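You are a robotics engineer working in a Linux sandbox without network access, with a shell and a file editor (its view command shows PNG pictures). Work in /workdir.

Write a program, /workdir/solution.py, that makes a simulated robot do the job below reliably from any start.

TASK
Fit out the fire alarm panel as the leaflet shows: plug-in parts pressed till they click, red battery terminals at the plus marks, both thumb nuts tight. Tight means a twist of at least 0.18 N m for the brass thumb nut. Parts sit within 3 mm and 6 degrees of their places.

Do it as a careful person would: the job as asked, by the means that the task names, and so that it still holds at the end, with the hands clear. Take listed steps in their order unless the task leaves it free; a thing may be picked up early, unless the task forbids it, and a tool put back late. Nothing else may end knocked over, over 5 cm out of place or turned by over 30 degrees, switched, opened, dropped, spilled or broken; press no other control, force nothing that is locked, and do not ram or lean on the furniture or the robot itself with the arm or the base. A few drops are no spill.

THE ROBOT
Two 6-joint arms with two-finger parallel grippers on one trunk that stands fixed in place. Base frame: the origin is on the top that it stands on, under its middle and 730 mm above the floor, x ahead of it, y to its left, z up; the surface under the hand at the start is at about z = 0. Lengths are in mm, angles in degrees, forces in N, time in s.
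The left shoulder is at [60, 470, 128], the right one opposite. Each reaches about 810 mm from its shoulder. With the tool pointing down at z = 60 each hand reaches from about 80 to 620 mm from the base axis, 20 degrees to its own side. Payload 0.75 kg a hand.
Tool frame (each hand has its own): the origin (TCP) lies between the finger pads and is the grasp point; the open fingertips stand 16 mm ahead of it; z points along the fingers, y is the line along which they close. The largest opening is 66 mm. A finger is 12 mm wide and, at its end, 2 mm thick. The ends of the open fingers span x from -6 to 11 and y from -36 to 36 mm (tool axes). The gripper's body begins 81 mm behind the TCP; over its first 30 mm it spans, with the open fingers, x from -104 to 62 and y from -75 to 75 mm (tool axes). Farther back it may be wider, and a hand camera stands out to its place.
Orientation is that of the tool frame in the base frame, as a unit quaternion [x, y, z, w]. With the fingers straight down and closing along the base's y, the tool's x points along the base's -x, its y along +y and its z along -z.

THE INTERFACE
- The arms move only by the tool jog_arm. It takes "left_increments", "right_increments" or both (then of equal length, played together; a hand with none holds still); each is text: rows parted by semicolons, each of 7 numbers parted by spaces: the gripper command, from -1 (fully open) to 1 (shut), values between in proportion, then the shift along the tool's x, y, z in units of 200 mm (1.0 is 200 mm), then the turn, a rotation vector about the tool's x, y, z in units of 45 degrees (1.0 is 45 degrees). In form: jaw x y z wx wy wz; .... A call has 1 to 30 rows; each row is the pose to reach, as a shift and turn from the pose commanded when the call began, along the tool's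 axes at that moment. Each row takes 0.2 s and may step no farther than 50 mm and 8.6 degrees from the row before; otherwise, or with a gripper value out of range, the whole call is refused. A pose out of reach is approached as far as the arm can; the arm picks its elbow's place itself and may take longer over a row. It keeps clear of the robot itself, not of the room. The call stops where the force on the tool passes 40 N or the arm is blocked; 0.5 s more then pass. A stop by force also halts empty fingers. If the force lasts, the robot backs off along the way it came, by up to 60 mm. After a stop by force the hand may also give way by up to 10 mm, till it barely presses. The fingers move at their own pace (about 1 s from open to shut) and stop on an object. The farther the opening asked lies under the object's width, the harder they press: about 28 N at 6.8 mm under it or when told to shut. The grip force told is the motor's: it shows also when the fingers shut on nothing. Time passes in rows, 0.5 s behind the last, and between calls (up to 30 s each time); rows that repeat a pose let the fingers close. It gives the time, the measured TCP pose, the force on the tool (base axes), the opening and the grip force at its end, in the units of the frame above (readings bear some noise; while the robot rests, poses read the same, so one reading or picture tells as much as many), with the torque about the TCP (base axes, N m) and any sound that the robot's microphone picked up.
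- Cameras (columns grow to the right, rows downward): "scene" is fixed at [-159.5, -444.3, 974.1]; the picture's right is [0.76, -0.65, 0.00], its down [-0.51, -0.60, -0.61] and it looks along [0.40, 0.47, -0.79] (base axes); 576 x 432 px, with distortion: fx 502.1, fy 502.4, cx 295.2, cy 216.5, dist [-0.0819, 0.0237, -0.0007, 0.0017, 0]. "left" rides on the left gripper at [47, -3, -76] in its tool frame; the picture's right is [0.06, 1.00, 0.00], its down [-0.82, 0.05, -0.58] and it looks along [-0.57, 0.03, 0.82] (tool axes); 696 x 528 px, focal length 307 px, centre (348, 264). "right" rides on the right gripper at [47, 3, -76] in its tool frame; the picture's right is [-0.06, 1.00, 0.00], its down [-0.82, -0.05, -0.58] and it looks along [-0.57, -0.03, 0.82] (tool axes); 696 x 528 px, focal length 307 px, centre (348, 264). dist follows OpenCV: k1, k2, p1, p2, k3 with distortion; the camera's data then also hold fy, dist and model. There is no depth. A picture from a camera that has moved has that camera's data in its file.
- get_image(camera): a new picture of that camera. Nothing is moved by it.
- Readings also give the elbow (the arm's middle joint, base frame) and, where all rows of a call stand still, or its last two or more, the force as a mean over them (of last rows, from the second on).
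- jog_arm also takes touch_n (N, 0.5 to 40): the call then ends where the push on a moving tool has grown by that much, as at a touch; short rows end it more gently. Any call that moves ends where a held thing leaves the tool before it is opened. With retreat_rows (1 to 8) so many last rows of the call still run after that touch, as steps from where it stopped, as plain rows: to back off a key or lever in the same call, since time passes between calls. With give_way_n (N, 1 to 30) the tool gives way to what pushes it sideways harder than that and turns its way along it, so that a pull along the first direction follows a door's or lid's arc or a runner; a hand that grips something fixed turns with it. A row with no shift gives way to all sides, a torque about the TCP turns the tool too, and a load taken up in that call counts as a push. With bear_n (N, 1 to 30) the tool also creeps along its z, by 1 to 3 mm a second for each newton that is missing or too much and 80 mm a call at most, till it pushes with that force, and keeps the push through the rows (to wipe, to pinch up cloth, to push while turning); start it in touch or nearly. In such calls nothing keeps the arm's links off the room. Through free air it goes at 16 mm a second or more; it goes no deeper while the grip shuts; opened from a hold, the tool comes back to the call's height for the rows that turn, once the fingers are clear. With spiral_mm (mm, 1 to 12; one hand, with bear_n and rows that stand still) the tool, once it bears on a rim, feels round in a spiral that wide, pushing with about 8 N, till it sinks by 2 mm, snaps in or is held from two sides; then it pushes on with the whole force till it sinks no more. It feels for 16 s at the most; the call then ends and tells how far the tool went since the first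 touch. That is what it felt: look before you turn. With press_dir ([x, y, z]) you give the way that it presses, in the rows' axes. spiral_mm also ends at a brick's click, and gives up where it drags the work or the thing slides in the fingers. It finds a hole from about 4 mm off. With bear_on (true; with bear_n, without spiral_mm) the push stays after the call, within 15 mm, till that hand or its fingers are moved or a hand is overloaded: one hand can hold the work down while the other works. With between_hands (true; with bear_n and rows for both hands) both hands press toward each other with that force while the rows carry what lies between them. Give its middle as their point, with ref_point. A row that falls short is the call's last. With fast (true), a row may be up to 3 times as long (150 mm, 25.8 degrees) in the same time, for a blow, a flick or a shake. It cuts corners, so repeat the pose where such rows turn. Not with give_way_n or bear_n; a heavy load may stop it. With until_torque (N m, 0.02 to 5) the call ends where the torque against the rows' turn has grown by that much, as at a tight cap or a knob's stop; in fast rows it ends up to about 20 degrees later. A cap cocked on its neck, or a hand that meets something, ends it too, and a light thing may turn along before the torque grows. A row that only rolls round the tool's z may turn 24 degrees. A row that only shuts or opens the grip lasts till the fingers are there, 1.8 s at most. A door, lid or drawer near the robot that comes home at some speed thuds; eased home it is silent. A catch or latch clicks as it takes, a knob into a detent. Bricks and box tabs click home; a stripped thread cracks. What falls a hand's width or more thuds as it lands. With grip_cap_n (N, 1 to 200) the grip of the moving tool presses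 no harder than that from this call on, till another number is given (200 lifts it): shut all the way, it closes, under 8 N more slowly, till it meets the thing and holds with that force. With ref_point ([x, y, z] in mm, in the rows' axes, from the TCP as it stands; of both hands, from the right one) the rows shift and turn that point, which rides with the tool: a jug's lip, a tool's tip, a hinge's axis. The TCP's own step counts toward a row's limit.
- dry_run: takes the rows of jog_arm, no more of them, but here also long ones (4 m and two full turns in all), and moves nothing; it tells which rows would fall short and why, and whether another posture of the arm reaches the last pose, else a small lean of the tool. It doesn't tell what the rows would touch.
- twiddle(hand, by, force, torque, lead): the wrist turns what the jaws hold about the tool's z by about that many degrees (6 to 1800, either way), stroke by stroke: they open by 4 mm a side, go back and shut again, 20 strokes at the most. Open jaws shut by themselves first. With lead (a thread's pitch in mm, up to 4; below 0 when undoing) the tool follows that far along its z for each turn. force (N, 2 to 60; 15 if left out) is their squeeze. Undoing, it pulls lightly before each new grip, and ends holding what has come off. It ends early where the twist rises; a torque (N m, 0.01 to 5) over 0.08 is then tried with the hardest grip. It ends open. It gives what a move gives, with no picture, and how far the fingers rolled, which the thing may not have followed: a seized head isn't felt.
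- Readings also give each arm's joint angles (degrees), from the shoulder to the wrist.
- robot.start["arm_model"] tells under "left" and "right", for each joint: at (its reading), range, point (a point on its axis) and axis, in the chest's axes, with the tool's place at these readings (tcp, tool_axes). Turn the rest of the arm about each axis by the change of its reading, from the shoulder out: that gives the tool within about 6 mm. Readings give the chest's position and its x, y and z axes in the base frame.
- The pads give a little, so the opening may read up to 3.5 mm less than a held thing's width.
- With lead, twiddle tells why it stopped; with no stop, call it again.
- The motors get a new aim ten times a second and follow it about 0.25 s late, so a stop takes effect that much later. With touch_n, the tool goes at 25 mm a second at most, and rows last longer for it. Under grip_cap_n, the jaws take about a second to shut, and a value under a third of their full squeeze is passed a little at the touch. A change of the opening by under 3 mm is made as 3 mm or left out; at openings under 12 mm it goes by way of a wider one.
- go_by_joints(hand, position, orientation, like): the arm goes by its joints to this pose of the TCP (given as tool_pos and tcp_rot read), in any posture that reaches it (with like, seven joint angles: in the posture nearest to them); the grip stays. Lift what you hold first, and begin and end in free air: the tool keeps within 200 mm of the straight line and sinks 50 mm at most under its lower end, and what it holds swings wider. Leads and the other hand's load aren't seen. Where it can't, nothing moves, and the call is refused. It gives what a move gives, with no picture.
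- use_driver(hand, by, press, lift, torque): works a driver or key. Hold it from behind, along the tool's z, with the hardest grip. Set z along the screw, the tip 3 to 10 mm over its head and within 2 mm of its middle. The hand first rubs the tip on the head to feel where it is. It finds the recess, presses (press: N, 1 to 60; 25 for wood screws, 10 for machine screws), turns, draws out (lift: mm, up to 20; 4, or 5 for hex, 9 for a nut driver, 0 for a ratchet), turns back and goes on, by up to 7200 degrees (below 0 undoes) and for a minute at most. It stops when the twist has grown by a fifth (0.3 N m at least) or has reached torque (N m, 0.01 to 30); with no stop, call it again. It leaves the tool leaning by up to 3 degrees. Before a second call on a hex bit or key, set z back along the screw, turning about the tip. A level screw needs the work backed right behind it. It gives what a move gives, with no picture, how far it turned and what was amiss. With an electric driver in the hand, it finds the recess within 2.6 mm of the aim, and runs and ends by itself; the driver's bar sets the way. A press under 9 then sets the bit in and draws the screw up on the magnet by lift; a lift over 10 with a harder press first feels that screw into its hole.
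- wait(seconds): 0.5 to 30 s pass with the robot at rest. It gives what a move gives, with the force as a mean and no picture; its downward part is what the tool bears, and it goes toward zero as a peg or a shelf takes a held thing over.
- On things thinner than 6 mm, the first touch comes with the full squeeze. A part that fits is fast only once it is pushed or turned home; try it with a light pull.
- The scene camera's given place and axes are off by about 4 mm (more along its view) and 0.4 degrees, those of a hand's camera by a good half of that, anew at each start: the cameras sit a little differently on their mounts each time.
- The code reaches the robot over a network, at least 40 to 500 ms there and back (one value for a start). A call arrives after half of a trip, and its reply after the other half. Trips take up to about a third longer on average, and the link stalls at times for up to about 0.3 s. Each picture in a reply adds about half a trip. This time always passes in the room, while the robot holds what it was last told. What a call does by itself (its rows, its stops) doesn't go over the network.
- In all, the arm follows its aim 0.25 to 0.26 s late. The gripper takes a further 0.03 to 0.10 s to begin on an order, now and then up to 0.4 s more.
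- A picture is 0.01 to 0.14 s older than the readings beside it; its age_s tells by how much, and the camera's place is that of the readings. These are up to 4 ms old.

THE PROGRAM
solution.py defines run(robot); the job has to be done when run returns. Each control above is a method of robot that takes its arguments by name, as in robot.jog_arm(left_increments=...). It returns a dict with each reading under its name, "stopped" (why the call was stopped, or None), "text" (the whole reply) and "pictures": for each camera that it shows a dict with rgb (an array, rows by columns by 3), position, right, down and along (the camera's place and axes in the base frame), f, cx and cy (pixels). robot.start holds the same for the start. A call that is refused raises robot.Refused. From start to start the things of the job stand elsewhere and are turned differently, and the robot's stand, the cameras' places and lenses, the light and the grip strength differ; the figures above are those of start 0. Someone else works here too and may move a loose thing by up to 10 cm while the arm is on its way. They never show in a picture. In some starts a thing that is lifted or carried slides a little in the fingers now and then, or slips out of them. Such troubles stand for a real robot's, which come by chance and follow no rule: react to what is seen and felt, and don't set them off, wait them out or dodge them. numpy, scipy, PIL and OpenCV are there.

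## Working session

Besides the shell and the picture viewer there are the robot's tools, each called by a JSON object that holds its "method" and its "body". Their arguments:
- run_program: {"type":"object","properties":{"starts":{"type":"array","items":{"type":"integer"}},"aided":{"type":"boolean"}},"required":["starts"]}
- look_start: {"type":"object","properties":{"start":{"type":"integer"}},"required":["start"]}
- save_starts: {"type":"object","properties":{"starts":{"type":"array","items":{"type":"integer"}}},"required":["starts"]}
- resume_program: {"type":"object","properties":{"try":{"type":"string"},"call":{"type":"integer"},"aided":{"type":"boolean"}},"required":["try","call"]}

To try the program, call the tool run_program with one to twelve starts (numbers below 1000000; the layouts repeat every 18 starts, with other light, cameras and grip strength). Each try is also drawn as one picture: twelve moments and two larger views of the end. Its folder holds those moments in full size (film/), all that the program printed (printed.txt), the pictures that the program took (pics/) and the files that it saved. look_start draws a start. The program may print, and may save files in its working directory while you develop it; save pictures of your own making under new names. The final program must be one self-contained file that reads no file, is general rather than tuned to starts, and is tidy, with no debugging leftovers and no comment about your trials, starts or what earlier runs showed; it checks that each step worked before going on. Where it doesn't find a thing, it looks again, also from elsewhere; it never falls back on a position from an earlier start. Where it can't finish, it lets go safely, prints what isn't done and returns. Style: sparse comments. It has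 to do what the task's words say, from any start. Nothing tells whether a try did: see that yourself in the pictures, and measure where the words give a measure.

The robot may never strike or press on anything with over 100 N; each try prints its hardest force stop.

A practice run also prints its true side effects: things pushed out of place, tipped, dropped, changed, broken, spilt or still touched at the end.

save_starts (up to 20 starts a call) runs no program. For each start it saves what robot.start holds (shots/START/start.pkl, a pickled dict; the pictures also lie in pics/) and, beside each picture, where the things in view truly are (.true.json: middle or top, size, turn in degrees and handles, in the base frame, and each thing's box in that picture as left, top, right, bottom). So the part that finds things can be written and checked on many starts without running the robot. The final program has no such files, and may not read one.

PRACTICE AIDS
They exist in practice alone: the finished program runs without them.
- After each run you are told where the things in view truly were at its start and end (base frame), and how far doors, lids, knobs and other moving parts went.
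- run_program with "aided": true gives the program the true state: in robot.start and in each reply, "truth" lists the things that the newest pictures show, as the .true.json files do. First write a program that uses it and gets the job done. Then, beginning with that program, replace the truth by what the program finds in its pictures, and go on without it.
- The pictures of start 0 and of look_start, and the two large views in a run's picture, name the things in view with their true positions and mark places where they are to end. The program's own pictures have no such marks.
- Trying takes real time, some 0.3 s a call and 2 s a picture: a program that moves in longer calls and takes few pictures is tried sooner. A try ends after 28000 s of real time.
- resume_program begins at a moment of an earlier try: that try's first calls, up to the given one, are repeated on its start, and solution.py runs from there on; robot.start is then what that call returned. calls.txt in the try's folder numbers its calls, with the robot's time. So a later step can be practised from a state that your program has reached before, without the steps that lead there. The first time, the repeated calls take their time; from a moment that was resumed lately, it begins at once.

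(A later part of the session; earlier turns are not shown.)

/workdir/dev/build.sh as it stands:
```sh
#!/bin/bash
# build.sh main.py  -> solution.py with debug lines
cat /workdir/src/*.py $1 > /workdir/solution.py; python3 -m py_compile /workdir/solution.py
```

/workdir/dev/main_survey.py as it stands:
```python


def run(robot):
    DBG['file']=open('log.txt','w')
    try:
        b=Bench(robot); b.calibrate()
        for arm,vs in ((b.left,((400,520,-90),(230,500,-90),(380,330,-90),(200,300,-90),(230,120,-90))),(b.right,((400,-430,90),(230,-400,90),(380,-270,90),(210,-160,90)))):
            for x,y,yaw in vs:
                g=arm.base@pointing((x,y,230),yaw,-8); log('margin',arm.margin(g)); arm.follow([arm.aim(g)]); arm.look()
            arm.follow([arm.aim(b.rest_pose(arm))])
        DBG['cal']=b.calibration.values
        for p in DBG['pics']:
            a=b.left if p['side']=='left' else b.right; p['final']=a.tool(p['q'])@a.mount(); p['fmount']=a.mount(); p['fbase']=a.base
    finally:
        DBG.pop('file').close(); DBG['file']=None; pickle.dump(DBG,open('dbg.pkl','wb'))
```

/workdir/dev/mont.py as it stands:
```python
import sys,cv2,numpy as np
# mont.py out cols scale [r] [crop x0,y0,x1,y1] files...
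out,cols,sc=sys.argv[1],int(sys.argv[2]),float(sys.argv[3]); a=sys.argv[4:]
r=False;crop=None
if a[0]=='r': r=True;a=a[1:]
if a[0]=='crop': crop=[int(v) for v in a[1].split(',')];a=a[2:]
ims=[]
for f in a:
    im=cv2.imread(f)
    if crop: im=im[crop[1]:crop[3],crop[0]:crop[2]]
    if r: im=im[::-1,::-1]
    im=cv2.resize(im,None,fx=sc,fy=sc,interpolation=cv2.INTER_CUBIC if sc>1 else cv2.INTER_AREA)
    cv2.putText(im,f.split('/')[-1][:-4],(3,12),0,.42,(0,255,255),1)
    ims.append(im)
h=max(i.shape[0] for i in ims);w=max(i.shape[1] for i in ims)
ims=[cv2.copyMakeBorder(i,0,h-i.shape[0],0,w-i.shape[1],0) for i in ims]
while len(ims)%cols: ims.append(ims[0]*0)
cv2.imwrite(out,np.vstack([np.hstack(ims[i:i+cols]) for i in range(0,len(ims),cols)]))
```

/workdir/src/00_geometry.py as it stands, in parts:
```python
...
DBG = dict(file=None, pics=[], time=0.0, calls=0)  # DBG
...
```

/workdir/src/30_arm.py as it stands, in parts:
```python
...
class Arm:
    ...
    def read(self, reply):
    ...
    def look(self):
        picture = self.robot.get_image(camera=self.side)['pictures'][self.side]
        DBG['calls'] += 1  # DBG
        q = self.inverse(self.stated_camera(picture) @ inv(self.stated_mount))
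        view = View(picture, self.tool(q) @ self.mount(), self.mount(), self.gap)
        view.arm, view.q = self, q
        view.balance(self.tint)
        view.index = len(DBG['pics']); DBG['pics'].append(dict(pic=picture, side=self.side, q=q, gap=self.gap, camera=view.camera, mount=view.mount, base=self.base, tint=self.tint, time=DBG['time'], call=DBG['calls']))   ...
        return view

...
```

{"method": "run_program", "body": {"starts": [0,1,2,3,4,5,6,7,8]}}

```text
start 0: the program ran to its end; ended at 108 s after 47 calls; force stops 0; side effects: none; picture: runs/007_start0/film.png
truly, at the start (base frame, mm): standby battery middle [426.0, -213.0, 29.0], turned -86.0 degrees; standby battery middle [438.0, -320.0, 29.0], turned 113.0 degrees; red clamp bar middle [335.0, -273.0, 5.0], turned -78.0 degrees; red zone module middle [250.0, 251.0, 9.0], turned -86.0 degrees; green terminal plug middle [123.0, 151.0, 8.0], turned -147.0 degrees; yellow zone module middle [202.0, 421.0, 9.0], turned 10.0 degrees; green terminal plug middle [225.0, 95.0, 8.0], turned 14.0 degrees; green zone module middle [424.0, 292.0, 9.0], turned 109.0 degrees; green terminal plug middle [182.0, 168.0, 8.0], turned 94.0 degrees; blue zone module middle [361.0, 490.0, 9.0], turned 147.0 degrees; green terminal plug middle [201.0, 49.0, 8.0], turned -13.0 degrees; purple fuse middle [553.0, 421.0, 6.0], turned 35.0 degrees; orange fuse middle [492.0, 272.0, 6.0], turned -148.0 degrees; brown fuse middle [333.0, 308.0, 6.0], turned 118.0 degrees; white relay middle [288.0, 320.0, 11.0], turned 90.0 degrees; white relay middle [582.0, 315.0, 11.0], turned -14.0 degrees
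truly, at the end (base frame, mm): standby battery middle [426.0, -213.0, 29.0], turned -86.0 degrees; standby battery middle [438.0, -320.0, 29.0], turned 113.0 degrees; red clamp bar middle [335.0, -273.0, 5.0], turned -78.0 degrees; red zone module middle [250.0, 251.0, 9.0], turned -86.0 degrees; green terminal plug middle [123.0, 151.0, 8.0], turned -147.0 degrees; yellow zone module middle [202.0, 421.0, 9.0], turned 10.0 degrees; green terminal plug middle [225.0, 95.0, 8.0], turned 14.0 degrees; green zone module middle [424.0, 292.0, 9.0], turned 109.0 degrees; green terminal plug middle [182.0, 168.0, 8.0], turned 94.0 degrees; blue zone module middle [361.0, 490.0, 9.0], turned 147.0 degrees; green terminal plug middle [201.0, 49.0, 8.0], turned -13.0 degrees; purple fuse middle [553.0, 421.0, 6.0], turned 35.0 degrees; orange fuse middle [492.0, 272.0, 6.0], turned -148.0 degrees; brown fuse middle [333.0, 308.0, 6.0], turned 118.0 degrees; white relay middle [288.0, 320.0, 11.0], turned 90.0 degrees; white relay middle [582.0, 315.0, 11.0], turned -14.0 degrees

start 1: the program ran to its end; ended at 102 s after 47 calls; force stops 0; side effects: none; picture: runs/007_start1/film.png
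truly, at the start (base frame, mm): standby battery middle [441.0, -256.0, 29.0], turned 136.0 degrees; standby battery middle [270.0, -269.0, 29.0], turned 30.0 degrees; red clamp bar middle [355.0, -316.0, 5.0], turned 99.0 degrees; red zone module middle [506.0, 342.0, 9.0], turned 133.0 degrees; green terminal plug middle [258.0, 201.0, 8.0], turned -83.0 degrees; yellow zone module middle [438.0, 247.0, 9.0], turned -121.0 degrees; green terminal plug middle [251.0, 75.0, 8.0], turned -121.0 degrees; green zone module middle [179.0, 335.0, 9.0], turned -172.0 degrees; green terminal plug middle [160.0, 11.0, 8.0], turned -175.0 degrees; blue zone module middle [186.0, 181.0, 9.0], turned -57.0 degrees; green terminal plug middle [209.0, -56.0, 8.0], turned 30.0 degrees; purple fuse middle [122.0, 262.0, 6.0], turned 135.0 degrees; orange fuse middle [275.0, 334.0, 6.0], turned 114.0 degrees; brown fuse middle [259.0, 397.0, 6.0], turned 9.0 degrees; white relay middle [533.0, 270.0, 11.0], turned 35.0 degrees; white relay middle [322.0, 227.0, 11.0], turned -36.0 degrees
truly, at the end (base frame, mm): standby battery middle [441.0, -256.0, 29.0], turned 136.0 degrees; standby battery middle [270.0, -269.0, 29.0], turned 30.0 degrees; red clamp bar middle [355.0, -316.0, 5.0], turned 99.0 degrees; red zone module middle [506.0, 342.0, 9.0], turned 133.0 degrees; green terminal plug middle [258.0, 201.0, 8.0], turned -83.0 degrees; yellow zone module middle [438.0, 247.0, 9.0], turned -121.0 degrees; green terminal plug middle [251.0, 75.0, 8.0], turned -121.0 degrees; green zone module middle [179.0, 335.0, 9.0], turned -172.0 degrees; green terminal plug middle [160.0, 11.0, 8.0], turned -175.0 degrees; blue zone module middle [186.0, 181.0, 9.0], turned -57.0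 degrees; green terminal plug middle [209.0, -56.0, 8.0], turned 30.0 degrees; purple fuse middle [122.0, 262.0, 6.0], turned 135.0 degrees; orange fuse middle [275.0, 334.0, 6.0], turned 114.0 degrees; brown fuse middle [259.0, 397.0, 6.0], turned 9.0 degrees; white relay middle [533.0, 270.0, 11.0], turned 35.0 degrees; white relay middle [322.0, 227.0, 11.0], turned -36.0 degrees

start 2: the program ran to its end; ended at 93 s after 47 calls; force stops 0; side effects: none; picture: runs/007_start2/film.png
truly, at the start (base frame, mm): standby battery middle [448.0, -240.0, 29.0], turned -176.0 degrees; standby battery middle [545.0, -307.0, 29.0], turned 49.0 degrees; red clamp bar middle [378.0, -338.0, 5.0], turned 85.0 degrees; red zone module middle [158.0, 26.0, 9.0], turned -82.0 degrees; green terminal plug middle [242.0, 144.0, 11.0], turned -105.0 degrees; yellow zone module middle [222.0, 207.0, 9.0], turned -112.0 degrees; green terminal plug middle [223.0, 50.0, 8.0], turned 140.0 degrees; green zone module middle [498.0, 363.0, 9.0], turned 0.0 degrees; green terminal plug middle [212.0, -35.0, 8.0], turned 175.0 degrees; blue zone module middle [240.0, 388.0, 9.0], turned -36.0 degrees; green terminal plug middle [230.0, -84.0, 8.0], turned 120.0 degrees; purple fuse middle [331.0, 259.0, 6.0], turned 69.0 degrees; orange fuse middle [416.0, 256.0, 6.0], turned -173.0 degrees; brown fuse middle [384.0, 363.0, 6.0], turned -105.0 degrees; white relay middle [480.0, 281.0, 11.0], turned 85.0 degrees; white relay middle [183.0, 311.0, 11.0], turned 94.0 degrees
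truly, at the end (base frame, mm): standby battery middle [448.0, -240.0, 29.0], turned -176.0 degrees; standby battery middle [545.0, -307.0, 29.0], turned 49.0 degrees; red clamp bar middle [378.0, -338.0, 5.0], turned 85.0 degrees; red zone module middle [158.0, 26.0, 9.0], turned -82.0 degrees; green terminal plug middle [242.0, 144.0, 11.0], turned -105.0 degrees; yellow zone module middle [222.0, 207.0, 9.0], turned -112.0 degrees; green terminal plug middle [223.0, 50.0, 8.0], turned 140.0 degrees; green zone module middle [498.0, 363.0, 9.0], turned 0.0 degrees; green terminal plug middle [212.0, -35.0, 8.0], turned 175.0 degrees; blue zone module middle [240.0, 388.0, 9.0], turned -36.0 degrees; green terminal plug middle [230.0, -84.0, 8.0], turned 120.0 degrees; orange fuse middle [416.0, 256.0, 6.0], turned -173.0 degrees; brown fuse middle [384.0, 363.0, 6.0], turned -105.0 degrees; white relay middle [480.0, 281.0, 11.0], turned 85.0 degrees; white relay middle [183.0, 311.0, 11.0], turned 94.0 degrees; clear fuse cover middle [114.0, -129.0, 15.0], turned 63.0 degrees

start 3: the program ran to its end; ended at 96 s after 47 calls; force stops 0; side effects: none; picture: runs/007_start3/film.png
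truly, at the start (base frame, mm): standby battery middle [406.0, -231.0, 29.0], turned -134.0 degrees; standby battery middle [537.0, -284.0, 29.0], turned -154.0 degrees; red clamp bar middle [214.0, -263.0, 5.0], turned -86.0 degrees; red zone module middle [399.0, 232.0, 9.0], turned -146.0 degrees; green terminal plug middle [129.0, 191.0, 8.0], turned -15.0 degrees; yellow zone module middle [484.0, 274.0, 9.0], turned -149.0 degrees; green terminal plug middle [219.0, 29.0, 8.0], turned 145.0 degrees; green zone module middle [397.0, 449.0, 9.0], turned 161.0 degrees; green terminal plug middle [263.0, 31.0, 8.0], turned -146.0 degrees; blue zone module middle [211.0, 232.0, 9.0], turned -65.0 degrees; green terminal plug middle [203.0, -79.0, 8.0], turned -95.0 degrees; purple fuse middle [574.0, 344.0, 6.0], turned 37.0 degrees; orange fuse middle [462.0, 347.0, 6.0], turned 132.0 degrees; brown fuse middle [296.0, 363.0, 6.0], turned -61.0 degrees; white relay middle [318.0, 293.0, 11.0], turned -165.0 degrees; white relay middle [204.0, 315.0, 11.0], turned -84.0 degrees
truly, at the end (base frame, mm): standby battery middle [406.0, -231.0, 29.0], turned -134.0 degrees; standby battery middle [537.0, -284.0, 29.0], turned -154.0 degrees; red clamp bar middle [214.0, -263.0, 5.0], turned -86.0 degrees; red zone module middle [399.0, 232.0, 9.0], turned -146.0 degrees; green terminal plug middle [129.0, 191.0, 8.0], turned -15.0 degrees; yellow zone module middle [484.0, 274.0, 9.0], turned -149.0 degrees; green terminal plug middle [219.0, 29.0, 8.0], turned 145.0 degrees; green zone module middle [397.0, 449.0, 9.0], turned 161.0 degrees; green terminal plug middle [263.0, 31.0, 8.0], turned -146.0 degrees; blue zone module middle [211.0, 232.0, 9.0], turned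 -65.0 degrees; green terminal plug middle [203.0, -79.0, 8.0], turned -95.0 degrees; purple fuse middle [574.0, 344.0, 6.0], turned 37.0 degrees; orange fuse middle [462.0, 347.0, 6.0], turned 132.0 degrees; brown fuse middle [296.0, 363.0, 6.0], turned -61.0 degrees; white relay middle [318.0, 293.0, 11.0], turned -165.0 degrees; white relay middle [204.0, 315.0, 11.0], turned -84.0 degrees

start 4: the program ran to its end; ended at 96 s after 47 calls; force stops 0; side effects: none; picture: runs/007_start4/film.png
truly, at the start (base frame, mm): standby battery middle [418.0, -212.0, 29.0], turned -60.0 degrees; standby battery middle [405.0, -281.0, 29.0], turned -84.0 degrees; red clamp bar middle [321.0, -277.0, 5.0], turned -89.0 degrees; red zone module middle [330.0, 350.0, 9.0], turned -140.0 degrees; green terminal plug middle [129.0, 42.0, 8.0], turned 6.0 degrees; yellow zone module middle [213.0, 441.0, 9.0], turned 135.0 degrees; green terminal plug middle [79.0, 45.0, 8.0], turned 95.0 degrees; green zone module middle [230.0, 218.0, 9.0], turned 121.0 degrees; green terminal plug middle [233.0, 150.0, 8.0], turned -164.0 degrees; blue zone module middle [426.0, 339.0, 9.0], turned -3.0 degrees; green terminal plug middle [153.0, -32.0, 8.0], turned 3.0 degrees; purple fuse middle [329.0, 272.0, 6.0], turned -29.0 degrees; orange fuse middle [257.0, 316.0, 6.0], turned -127.0 degrees; white relay middle [454.0, 249.0, 11.0], turned 111.0 degrees; white relay middle [250.0, -22.0, 11.0], turned -128.0 degrees; black buzzer middle [392.0, 250.0, 11.0], turned -135.0 degrees
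truly, at the end (base frame, mm): standby battery middle [418.0, -212.0, 29.0], turned -60.0 degrees; standby battery middle [405.0, -281.0, 29.0], turned -84.0 degrees; red clamp bar middle [321.0, -277.0, 5.0], turned -89.0 degrees; red zone module middle [330.0, 350.0, 9.0], turned -140.0 degrees; green terminal plug middle [129.0, 42.0, 8.0], turned 6.0 degrees; yellow zone module middle [213.0, 441.0, 9.0], turned 135.0 degrees; green terminal plug middle [79.0, 45.0, 8.0], turned 95.0 degrees; green zone module middle [230.0, 218.0, 9.0], turned 121.0 degrees; green terminal plug middle [233.0, 150.0, 8.0], turned -164.0 degrees; blue zone module middle [426.0, 339.0, 9.0], turned -3.0 degrees; green terminal plug middle [153.0, -32.0, 8.0], turned 3.0 degrees; purple fuse middle [329.0, 272.0, 6.0], turned -29.0 degrees; orange fuse middle [257.0, 316.0, 6.0], turned -127.0 degrees; brown fuse middle [490.0, 384.0, 6.0], turned 141.0 degrees; white relay middle [454.0, 249.0, 11.0], turned 111.0 degrees; white relay middle [250.0, -22.0, 11.0], turned -128.0 degrees

start 5: the program ran to its end; ended at 96 s after 47 calls; force stops 0; side effects: none; picture: runs/007_start5/film.png
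truly, at the start (base frame, mm): standby battery middle [393.0, -219.0, 29.0], turned -88.0 degrees; standby battery middle [373.0, -315.0, 29.0], turned 141.0 degrees; red clamp bar middle [562.0, -330.0, 5.0], turned 8.0 degrees; red zone module middle [185.0, 348.0, 9.0], turned -83.0 degrees; green terminal plug middle [259.0, 132.0, 8.0], turned -9.0 degrees; yellow zone module middle [410.0, 258.0, 9.0], turned 172.0 degrees; green terminal plug middle [210.0, 104.0, 8.0], turned -8.0 degrees; green zone module middle [294.0, 255.0, 9.0], turned -93.0 degrees; green terminal plug middle [245.0, -122.0, 8.0], turned -14.0 degrees; blue zone module middle [98.0, 94.0, 9.0], turned 99.0 degrees; green terminal plug middle [173.0, -4.0, 8.0], turned 140.0 degrees; purple fuse middle [381.0, 384.0, 6.0], turned 37.0 degrees; orange fuse middle [103.0, 252.0, 6.0], turned 107.0 degrees; brown fuse middle [517.0, 258.0, 6.0], turned -146.0 degrees; white relay middle [457.0, 333.0, 11.0], turned -103.0 degrees; white relay middle [513.0, -75.0, 11.0], turned 98.0 degrees
truly, at the end (base frame, mm): standby battery middle [393.0, -219.0, 29.0], turned -88.0 degrees; standby battery middle [373.0, -315.0, 29.0], turned 141.0 degrees; red clamp bar middle [562.0, -330.0, 5.0], turned 8.0 degrees; red zone module middle [185.0, 348.0, 9.0], turned -83.0 degrees; green terminal plug middle [259.0, 132.0, 8.0], turned -9.0 degrees; yellow zone module middle [410.0, 258.0, 9.0], turned 172.0 degrees; green terminal plug middle [210.0, 104.0, 8.0], turned -8.0 degrees; green zone module middle [294.0, 255.0, 9.0], turned -93.0 degrees; green terminal plug middle [245.0, -122.0, 8.0], turned -14.0 degrees; blue zone module middle [98.0, 94.0, 9.0], turned 99.0 degrees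; green terminal plug middle [173.0, -4.0, 8.0], turned 140.0 degrees; purple fuse middle [381.0, 384.0, 6.0], turned 37.0 degrees; orange fuse middle [103.0, 252.0, 6.0], turned 107.0 degrees; brown fuse middle [517.0, 258.0, 6.0], turned -146.0 degrees; white relay middle [457.0, 333.0, 11.0], turned -103.0 degrees; white relay middle [513.0, -75.0, 11.0], turned 98.0 degrees

start 6: the program ran to its end; ended at 97 s after 49 calls; force stops 0; side effects: none; picture: runs/007_start6/film.png
truly, at the start (base frame, mm): standby battery middle [371.0, -93.0, 29.0], turned -78.0 degrees; standby battery middle [357.0, -200.0, 29.0], turned 146.0 degrees; red clamp bar middle [97.0, -137.0, 5.0], turned -54.0 degrees; red zone module middle [440.0, 443.0, 9.0], turned 146.0 degrees; green terminal plug middle [83.0, 136.0, 8.0], turned -95.0 degrees; yellow zone module middle [330.0, 413.0, 9.0], turned -147.0 degrees; green terminal plug middle [205.0, 243.0, 8.0], turned 50.0 degrees; green zone module middle [490.0, 455.0, 9.0], turned -177.0 degrees; green terminal plug middle [175.0, 43.0, 8.0], turned -44.0 degrees; blue zone module middle [57.0, 312.0, 9.0], turned -18.0 degrees; green terminal plug middle [137.0, 93.0, 8.0], turned 165.0 degrees; purple fuse middle [243.0, 519.0, 6.0], turned -106.0 degrees; orange fuse middle [248.0, 382.0, 6.0], turned -177.0 degrees; brown fuse middle [155.0, 359.0, 6.0], turned 41.0 degrees; white relay middle [306.0, 570.0, 11.0], turned 113.0 degrees; white relay middle [254.0, 439.0, 11.0], turned 134.0 degrees
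truly, at the end (base frame, mm): standby battery middle [371.0, -93.0, 29.0], turned -78.0 degrees; standby battery middle [357.0, -200.0, 29.0], turned 146.0 degrees; red clamp bar middle [97.0, -137.0, 5.0], turned -54.0 degrees; red zone module middle [440.0, 443.0, 9.0], turned 146.0 degrees; green terminal plug middle [83.0, 136.0, 8.0], turned -95.0 degrees; yellow zone module middle [330.0, 413.0, 9.0], turned -147.0 degrees; green terminal plug middle [205.0, 243.0, 8.0], turned 50.0 degrees; green zone module middle [490.0, 455.0, 9.0], turned -177.0 degrees; green terminal plug middle [175.0, 43.0, 8.0], turned -44.0 degrees; blue zone module middle [57.0, 312.0, 9.0], turned -18.0 degrees; green terminal plug middle [137.0, 93.0, 8.0], turned 165.0 degrees; purple fuse middle [243.0, 519.0, 6.0], turned -106.0 degrees; orange fuse middle [248.0, 382.0, 6.0], turned -177.0 degrees; brown fuse middle [155.0, 359.0, 6.0], turned 41.0 degrees; white relay middle [306.0, 570.0, 11.0], turned 113.0 degrees; white relay middle [254.0, 439.0, 11.0], turned 134.0 degrees

start 7: the program ran to its end; ended at 88 s after 47 calls; force stops 0; side effects: none; picture: runs/007_start7/film.png
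truly, at the start (base frame, mm): standby battery middle [345.0, -257.0, 29.0], turned -174.0 degrees; standby battery middle [509.0, -326.0, 29.0], turned -92.0 degrees; red clamp bar middle [278.0, -286.0, 5.0], turned -103.0 degrees; red zone module middle [379.0, 279.0, 9.0], turned 69.0 degrees; green terminal plug middle [182.0, 60.0, 8.0], turned -103.0 degrees; yellow zone module middle [533.0, 244.0, 9.0], turned -166.0 degrees; green terminal plug middle [256.0, 91.0, 8.0], turned 8.0 degrees; green zone module middle [397.0, 409.0, 9.0], turned 171.0 degrees; green terminal plug middle [175.0, -54.0, 8.0], turned -88.0 degrees; blue zone module middle [183.0, 221.0, 9.0], turned 37.0 degrees; green terminal plug middle [276.0, -55.0, 11.0], turned -92.0 degrees; purple fuse middle [313.0, 193.0, 6.0], turned 6.0 degrees; orange fuse middle [118.0, 153.0, 6.0], turned 65.0 degrees; brown fuse middle [525.0, 362.0, 6.0], turned 142.0 degrees; white relay middle [126.0, 101.0, 11.0], turned 7.0 degrees; white relay middle [186.0, 112.0, 11.0], turned -77.0 degrees
truly, at the end (base frame, mm): standby battery middle [345.0, -257.0, 29.0], turned -174.0 degrees; standby battery middle [509.0, -326.0, 29.0], turned -92.0 degrees; red clamp bar middle [278.0, -286.0, 5.0], turned -103.0 degrees; red zone module middle [379.0, 279.0, 9.0], turned 69.0 degrees; green terminal plug middle [182.0, 60.0, 8.0], turned -103.0 degrees; yellow zone module middle [533.0, 244.0, 9.0], turned -166.0 degrees; green terminal plug middle [256.0, 91.0, 8.0], turned 8.0 degrees; green zone module middle [397.0, 409.0, 9.0], turned 171.0 degrees; green terminal plug middle [175.0, -54.0, 8.0], turned -88.0 degrees; blue zone module middle [183.0, 221.0, 9.0], turned 37.0 degrees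; green terminal plug middle [276.0, -55.0, 11.0], turned -92.0 degrees; purple fuse middle [313.0, 193.0, 6.0], turned 6.0 degrees; orange fuse middle [118.0, 153.0, 6.0], turned 65.0 degrees; brown fuse middle [525.0, 362.0, 6.0], turned 142.0 degrees; white relay middle [126.0, 101.0, 11.0], turned 7.0 degrees; white relay middle [186.0, 112.0, 11.0], turned -77.0 degrees

start 8: the program ran to its end; ended at 87 s after 47 calls; force stops 0; side effects: none; picture: runs/007_start8/film.png
truly, at the start (base frame, mm): standby battery middle [411.0, -268.0, 29.0], turned 26.0 degrees; standby battery middle [306.0, -355.0, 29.0], turned 6.0 degrees; red clamp bar middle [112.0, -175.0, 5.0], turned 67.0 degrees; red zone module middle [398.0, 315.0, 9.0], turned 105.0 degrees; green terminal plug middle [203.0, 127.0, 8.0], turned -2.0 degrees; yellow zone module middle [443.0, 225.0, 9.0], turned 88.0 degrees; green terminal plug middle [216.0, 42.0, 8.0], turned -94.0 degrees; green zone module middle [558.0, 288.0, 9.0], turned -171.0 degrees; green terminal plug middle [161.0, 107.0, 8.0], turned -107.0 degrees; blue zone module middle [231.0, 190.0, 9.0], turned -7.0 degrees; green terminal plug middle [152.0, -57.0, 8.0], turned -164.0 degrees; purple fuse middle [232.0, -55.0, 6.0], turned 43.0 degrees; orange fuse middle [351.0, 431.0, 6.0], turned -106.0 degrees; brown fuse middle [204.0, 366.0, 6.0], turned -102.0 degrees; white relay middle [484.0, 315.0, 11.0], turned -123.0 degrees; white relay middle [205.0, 310.0, 11.0], turned 3.0 degrees
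truly, at the end (base frame, mm): standby battery middle [411.0, -268.0, 29.0], turned 26.0 degrees; standby battery middle [306.0, -355.0, 29.0], turned 6.0 degrees; red clamp bar middle [112.0, -175.0, 5.0], turned 67.0 degrees; red zone module middle [398.0, 315.0, 9.0], turned 105.0 degrees; green terminal plug middle [203.0, 127.0, 8.0], turned -2.0 degrees; yellow zone module middle [443.0, 225.0, 9.0], turned 88.0 degrees; green terminal plug middle [216.0, 42.0, 8.0], turned -94.0 degrees; green terminal plug middle [161.0, 107.0, 8.0], turned -107.0 degrees; blue zone module middle [231.0, 190.0, 9.0], turned -7.0 degrees; green terminal plug middle [152.0, -57.0, 8.0], turned -164.0 degrees; purple fuse middle [232.0, -55.0, 6.0], turned 43.0 degrees; orange fuse middle [351.0, 431.0, 6.0], turned -106.0 degrees; brown fuse middle [204.0, 366.0, 6.0], turned -102.0 degrees; white relay middle [484.0, 315.0, 11.0], turned -123.0 degrees; black buzzer middle [319.0, 207.0, 11.0], turned 124.0 degrees; clear fuse cover middle [224.0, -183.0, 15.0], turned -162.0 degrees
```

```bash
cd /workdir; ls -l --time-style=full-iso runs/007_*/dbg.pkl; for s in 0 1 2 3 4 5 6 7 8; do echo == $s; grep -E "first|fingers" runs/007_start$s/log.txt | cut -c1-90 | tr '\n' '|'; echo; grep " panel" runs/007_start$s/log.txt | awk '{printf "%s ",$5}'; echo; grep -A1 calibration runs/007_start$s/log.txt | tr -d '\n' | tr -s ' '; echo; done
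```

```text
-rw-r--r-- 1 agent agent 24284011 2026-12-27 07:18:16.792279224 +0000 runs/007_start0/dbg.pkl
-rw-r--r-- 1 agent agent 24284011 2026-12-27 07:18:16.392279242 +0000 runs/007_start1/dbg.pkl
-rw-r--r-- 1 agent agent 24284011 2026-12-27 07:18:51.836277650 +0000 runs/007_start2/dbg.pkl
-rw-r--r-- 1 agent agent 24283694 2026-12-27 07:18:26.080278807 +0000 runs/007_start3/dbg.pkl
-rw-r--r-- 1 agent agent 24284011 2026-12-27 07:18:26.116278805 +0000 runs/007_start4/dbg.pkl
-rw-r--r-- 1 agent agent 24284011 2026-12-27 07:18:12.897026869 +0000 runs/007_start5/dbg.pkl
-rw-r--r-- 1 agent agent 25387318 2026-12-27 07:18:33.072278493 +0000 runs/007_start6/dbg.pkl
-rw-r--r-- 1 agent agent 24284011 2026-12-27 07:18:09.628279546 +0000 runs/007_start7/dbg.pkl
-rw-r--r-- 1 agent agent 24283694 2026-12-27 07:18:18.260279158 +0000 runs/007_start8/dbg.pkl
== 0
4/5 first fit 0.8997890295358649 948|35/17 fingers left 0.9763779527559056 127 [ 2.39 -2.01 -5.07]|70/29 fingers right 0.9779411764705882 136 [-1.11 -1.59 -4.51]|
0.83 0.82 0.79 0.90 0.91 0.84 0.86 0.78 0.81 0.91 
70/29 calibration [392.08 47.65 2.85 0. -1.64 -0.23 0.64 4.18 -0.47 -0.52 -0.09 -0. -0.43 0.23 2.64 -2.09 -5.07 0.01 -0.06 0.09 0.96 0.04 -0.06 -2.9 -0.44 0.84 -0.03 -0.08 -0.08 -0.1 -0.36 -1.2 -4.16 -0.13 -0.08 -0.27]
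== 1
6/5 first fit 0.890840652446675 797|34/17 fingers left 0.9219858156028369 141 [-2.   -0.07 -0.5 ]|67/29 fingers right 0.9699248120300752 133 [ 2.69 -2.21 -3.76]|
0.80 0.81 0.78 0.86 0.87 0.79 0.84 0.78 0.84 0.93 
67/29 calibration [392.55 -7.4 2.5 -0.4 -1.69 -0.31 -0.34 6.27 -1.22 1.21 0.02 -0.07 -0.03 -0.07 -0.98 -0.21 -0.27 0.13 0.01 0.06 0.16 -0.39 0.32 -2.5 0.52 3.04 0.1 -0.02 -0. -0.1 3.05 -1.89 -3.27 -0.15 -0.01 -0.18]
== 2
6/5 first fit 0.8840937114673243 811|32/17 fingers left 0.9060402684563759 149 [-2.57 -1.14  3.2 ]|62/29 fingers right 1.0 138 [ 0.33 -1.13 -2.89]|
0.81 0.81 0.79 0.90 0.89 0.81 0.91 0.81 0.85 0.93 
62/29 calibration [389.7 -1.95 2.45 -0.07 -0.82 -0.57 0. 2.98 -0.19 -2.42 0.14 -0.02 0.05 -0.06 -2.32 -0.45 3.8 0.09 -0.18 -0.48 -0. -0.48 0.28 -0.1 -0.04 0.97 0.06 0.02 0.01 -0.26 1.15 -1.09 -2.12 0.17 -0.15 0. ]
== 3
5/5 first fit 0.8864229765013055 766|32/17 fingers left 0.9492753623188406 138 [-1.66  0.24 -1.73]|64/29 fingers right 1.0 145 [-0.78 -0.87  2.57]|
0.79 0.82 0.77 0.79 0.85 0.51 0.81 0.80 0.82 0.91 
64/29 calibration [385.4 1.28 1.28 -0.3 0.24 -0.08 0.56 -0.73 0.31 -1.64 -0.05 0.03 -0.02 0.27 -0.1 0.09 -1.47 0.07 0.01 0.13 -1.41 0.17 0.27 3.71 1.92 -3.91 -0.15 -0.03 -0.27 -0.1 -0.6 -0.97 2.76 -0.2 0.1 0. ]
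== 4
6/5 first fit 0.899070385126162 753|32/17 fingers left 0.9689922480620154 129 [ 2.98 -1.69 -4.19]|63/29 fingers right 0.9724137931034482 145 [-3.42 -2.25  0.58]|
0.81 0.81 0.80 0.85 0.88 0.76 0.82 0.75 0.77 0.90 
63/29 calibration [385.83 -0.95 1.8 -0.13 0.43 0.69 -0.13 -0.85 0.8 -2.3 -0.25 -0.04 -0.21 0.27 4.02 -1.53 -3.47 0.04 -0.09 -0.11 0.26 0.65 -0.29 -0.97 2. 2.94 -0.19 -0.1 -0.1 0.11 -2.88 -2.15 0.73 -0.14 0.14 0.01]
== 5
5/5 first fit 0.8926767676767676 792|32/17 fingers left 0.950354609929078 141 [-2.97  1.72 -0.33]|63/29 fingers right 0.9230769230769231 143 [-2.77 -1.34 -1.09]|
0.78 0.81 0.79 0.89 0.88 0.79 0.85 0.75 0.81 0.90 
63/29 calibration [394.96 1.7 1.78 -0.26 1.28 0.67 -0.16 -3.72 -1.3 -0.91 -0.16 -0.04 -0.02 0.37 -2.86 1.64 -0.1 0.03 -0.05 0.06 -0.35 0.06 -0.56 1.49 -1.08 1.39 -0.05 -0.04 -0.07 -0.27 -2.14 -1.18 -0.39 -0.2 -0.15 -0.08]
== 6
7/7 first fit 0.8396946564885496 917|34/19 fingers left 0.8840579710144928 138 [-0.98 -0.37  1.97]|65/31 fingers right 0.9929078014184397 141 [-0.64 -0.84 -1.04]|
0.79 0.81 0.78 0.77 0.83 0.23 0.82 0.77 0.82 0.92 
65/31 calibration [340.49 143.22 1. -1.1 0.59 0.18 -0.11 1.49 -1.33 2.45 -0.05 -0.16 0.22 0.15 -1.09 -0.39 2.23 -0.09 0.29 -0.03 -0.17 -0.09 0.71 -2.24 2.2 -0.29 -0.13 0.04 -0.02 -0.11 -0.06 -0.53 -0.56 0.01 0.01 -0.25]
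== 7
5/5 first fit 0.9076923076923077 715|30/17 fingers left 0.9264705882352942 136 [ 1.73 -1.23 -0.27]|59/29 fingers right 0.8759124087591241 137 [ 0.1   0.73 -4.31]|
0.79 0.81 0.79 0.85 0.88 0.84 0.87 0.79 0.84 0.92 
59/29 calibration [383.63 1.3 2.89 0.34 -0.78 0.22 -0.2 1.03 2.95 0.64 -0.08 -0.04 0.16 0.14 3.03 -1.29 0.15 -0.13 0.15 0.02 0.4 0.02 0.29 -0.06 0.89 -1.25 -0.13 -0.05 -0.22 -0.02 0.52 0.84 -3.69 0.15 -0.13 -0.12]
== 8
4/5 first fit 0.8791208791208791 819|28/17 fingers left 0.903448275862069 145 [-4.06 -0.6  -0.41]|58/29 fingers right 1.0 140 [-0.7   3.34 -1.82]|
0.75 0.81 0.77 0.40 0.85 0.76 0.86 0.76 0.81 0.91 
58/29 calibration [394.69 -3.55 2.37 -0.38 -0.49 0.37 -0.42 2.24 -1.64 2.3 -0.03 0.03 -0.34 0.06 -2.91 -0.58 -0.29 0.17 0. -0.08 1.12 0.47 -0.46 -3.66 -0.39 2. -0.1 -0.04 0.19 0.06 -0.12 3.22 -1.08 0.02 0.09 0.12]
```

```bash
cd /workdir; python3 dev/mont.py /tmp/m.png 3 0.8 shots/{3,4,5,6,7,8,9,10,11,12,13,14,15,16,17}/pics/000_scene.png 2>&1 || ls shots/3/pics
```

```text
(no output)
```

View /tmp/m.png

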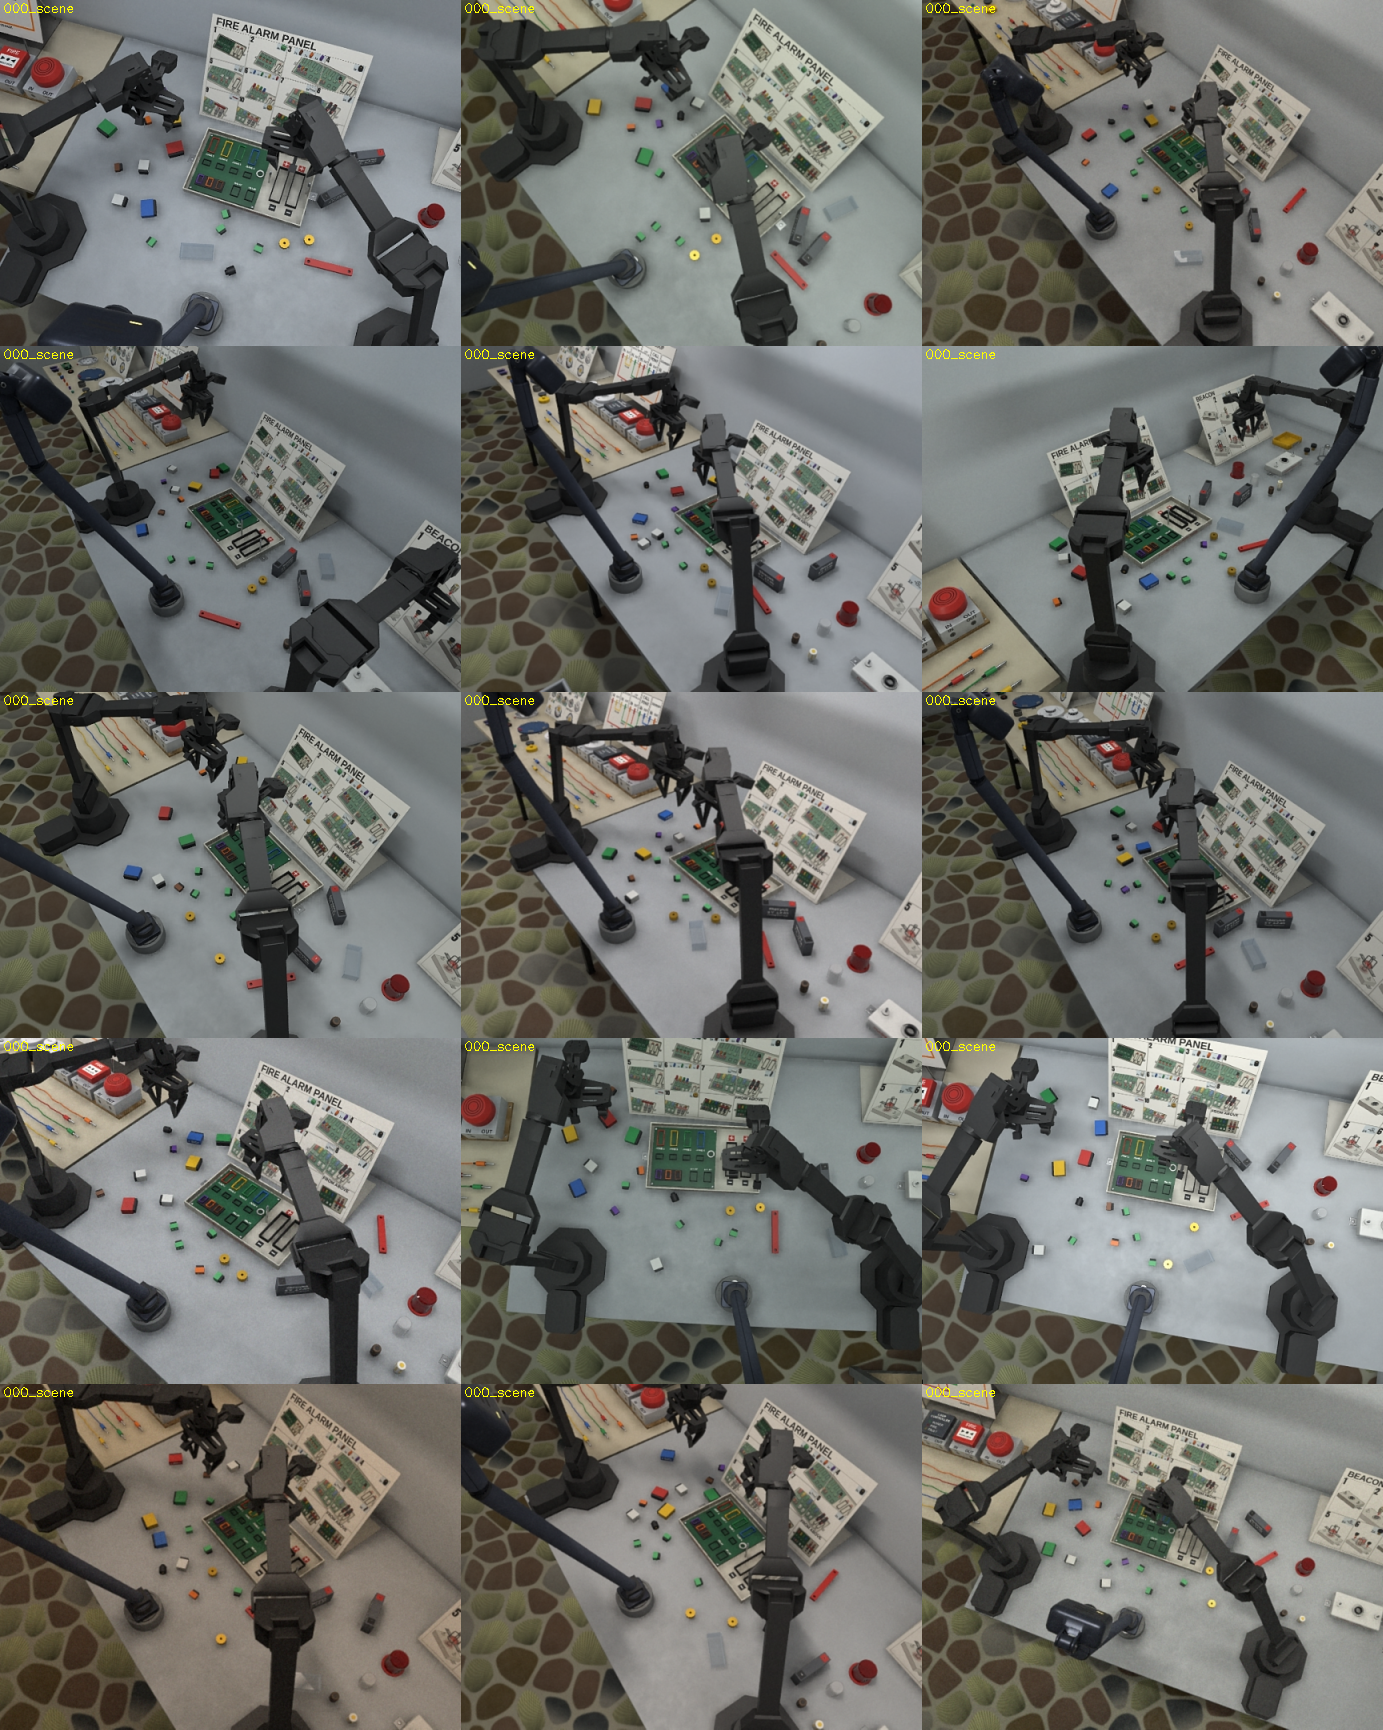

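```bash
cd /workdir; python3 - <<'E'
p='src/30_arm.py'; s=open(p).read()
s=s.replace('''        picture = self.robot.get_image(camera=self.side)['pictures'][self.side]
        DBG['calls'] += 1  # DBG
''','''        reply = self.robot.get_image(camera=self.side)
        picture = reply['pictures'][self.side]
        DBG['calls'] += 1  # DBG
''')
s=s.replace("tint=self.tint, time","tint=self.tint, truth=reply.get('truth'), time")
open(p,'w').write(s)
E
dev/build.sh dev/main_survey.py; python3 dev/mont.py /tmp/m.png 3 0.66 r $(ls runs/007_start5/pics/*.png | tail -9)
```

```text
(no output)
```

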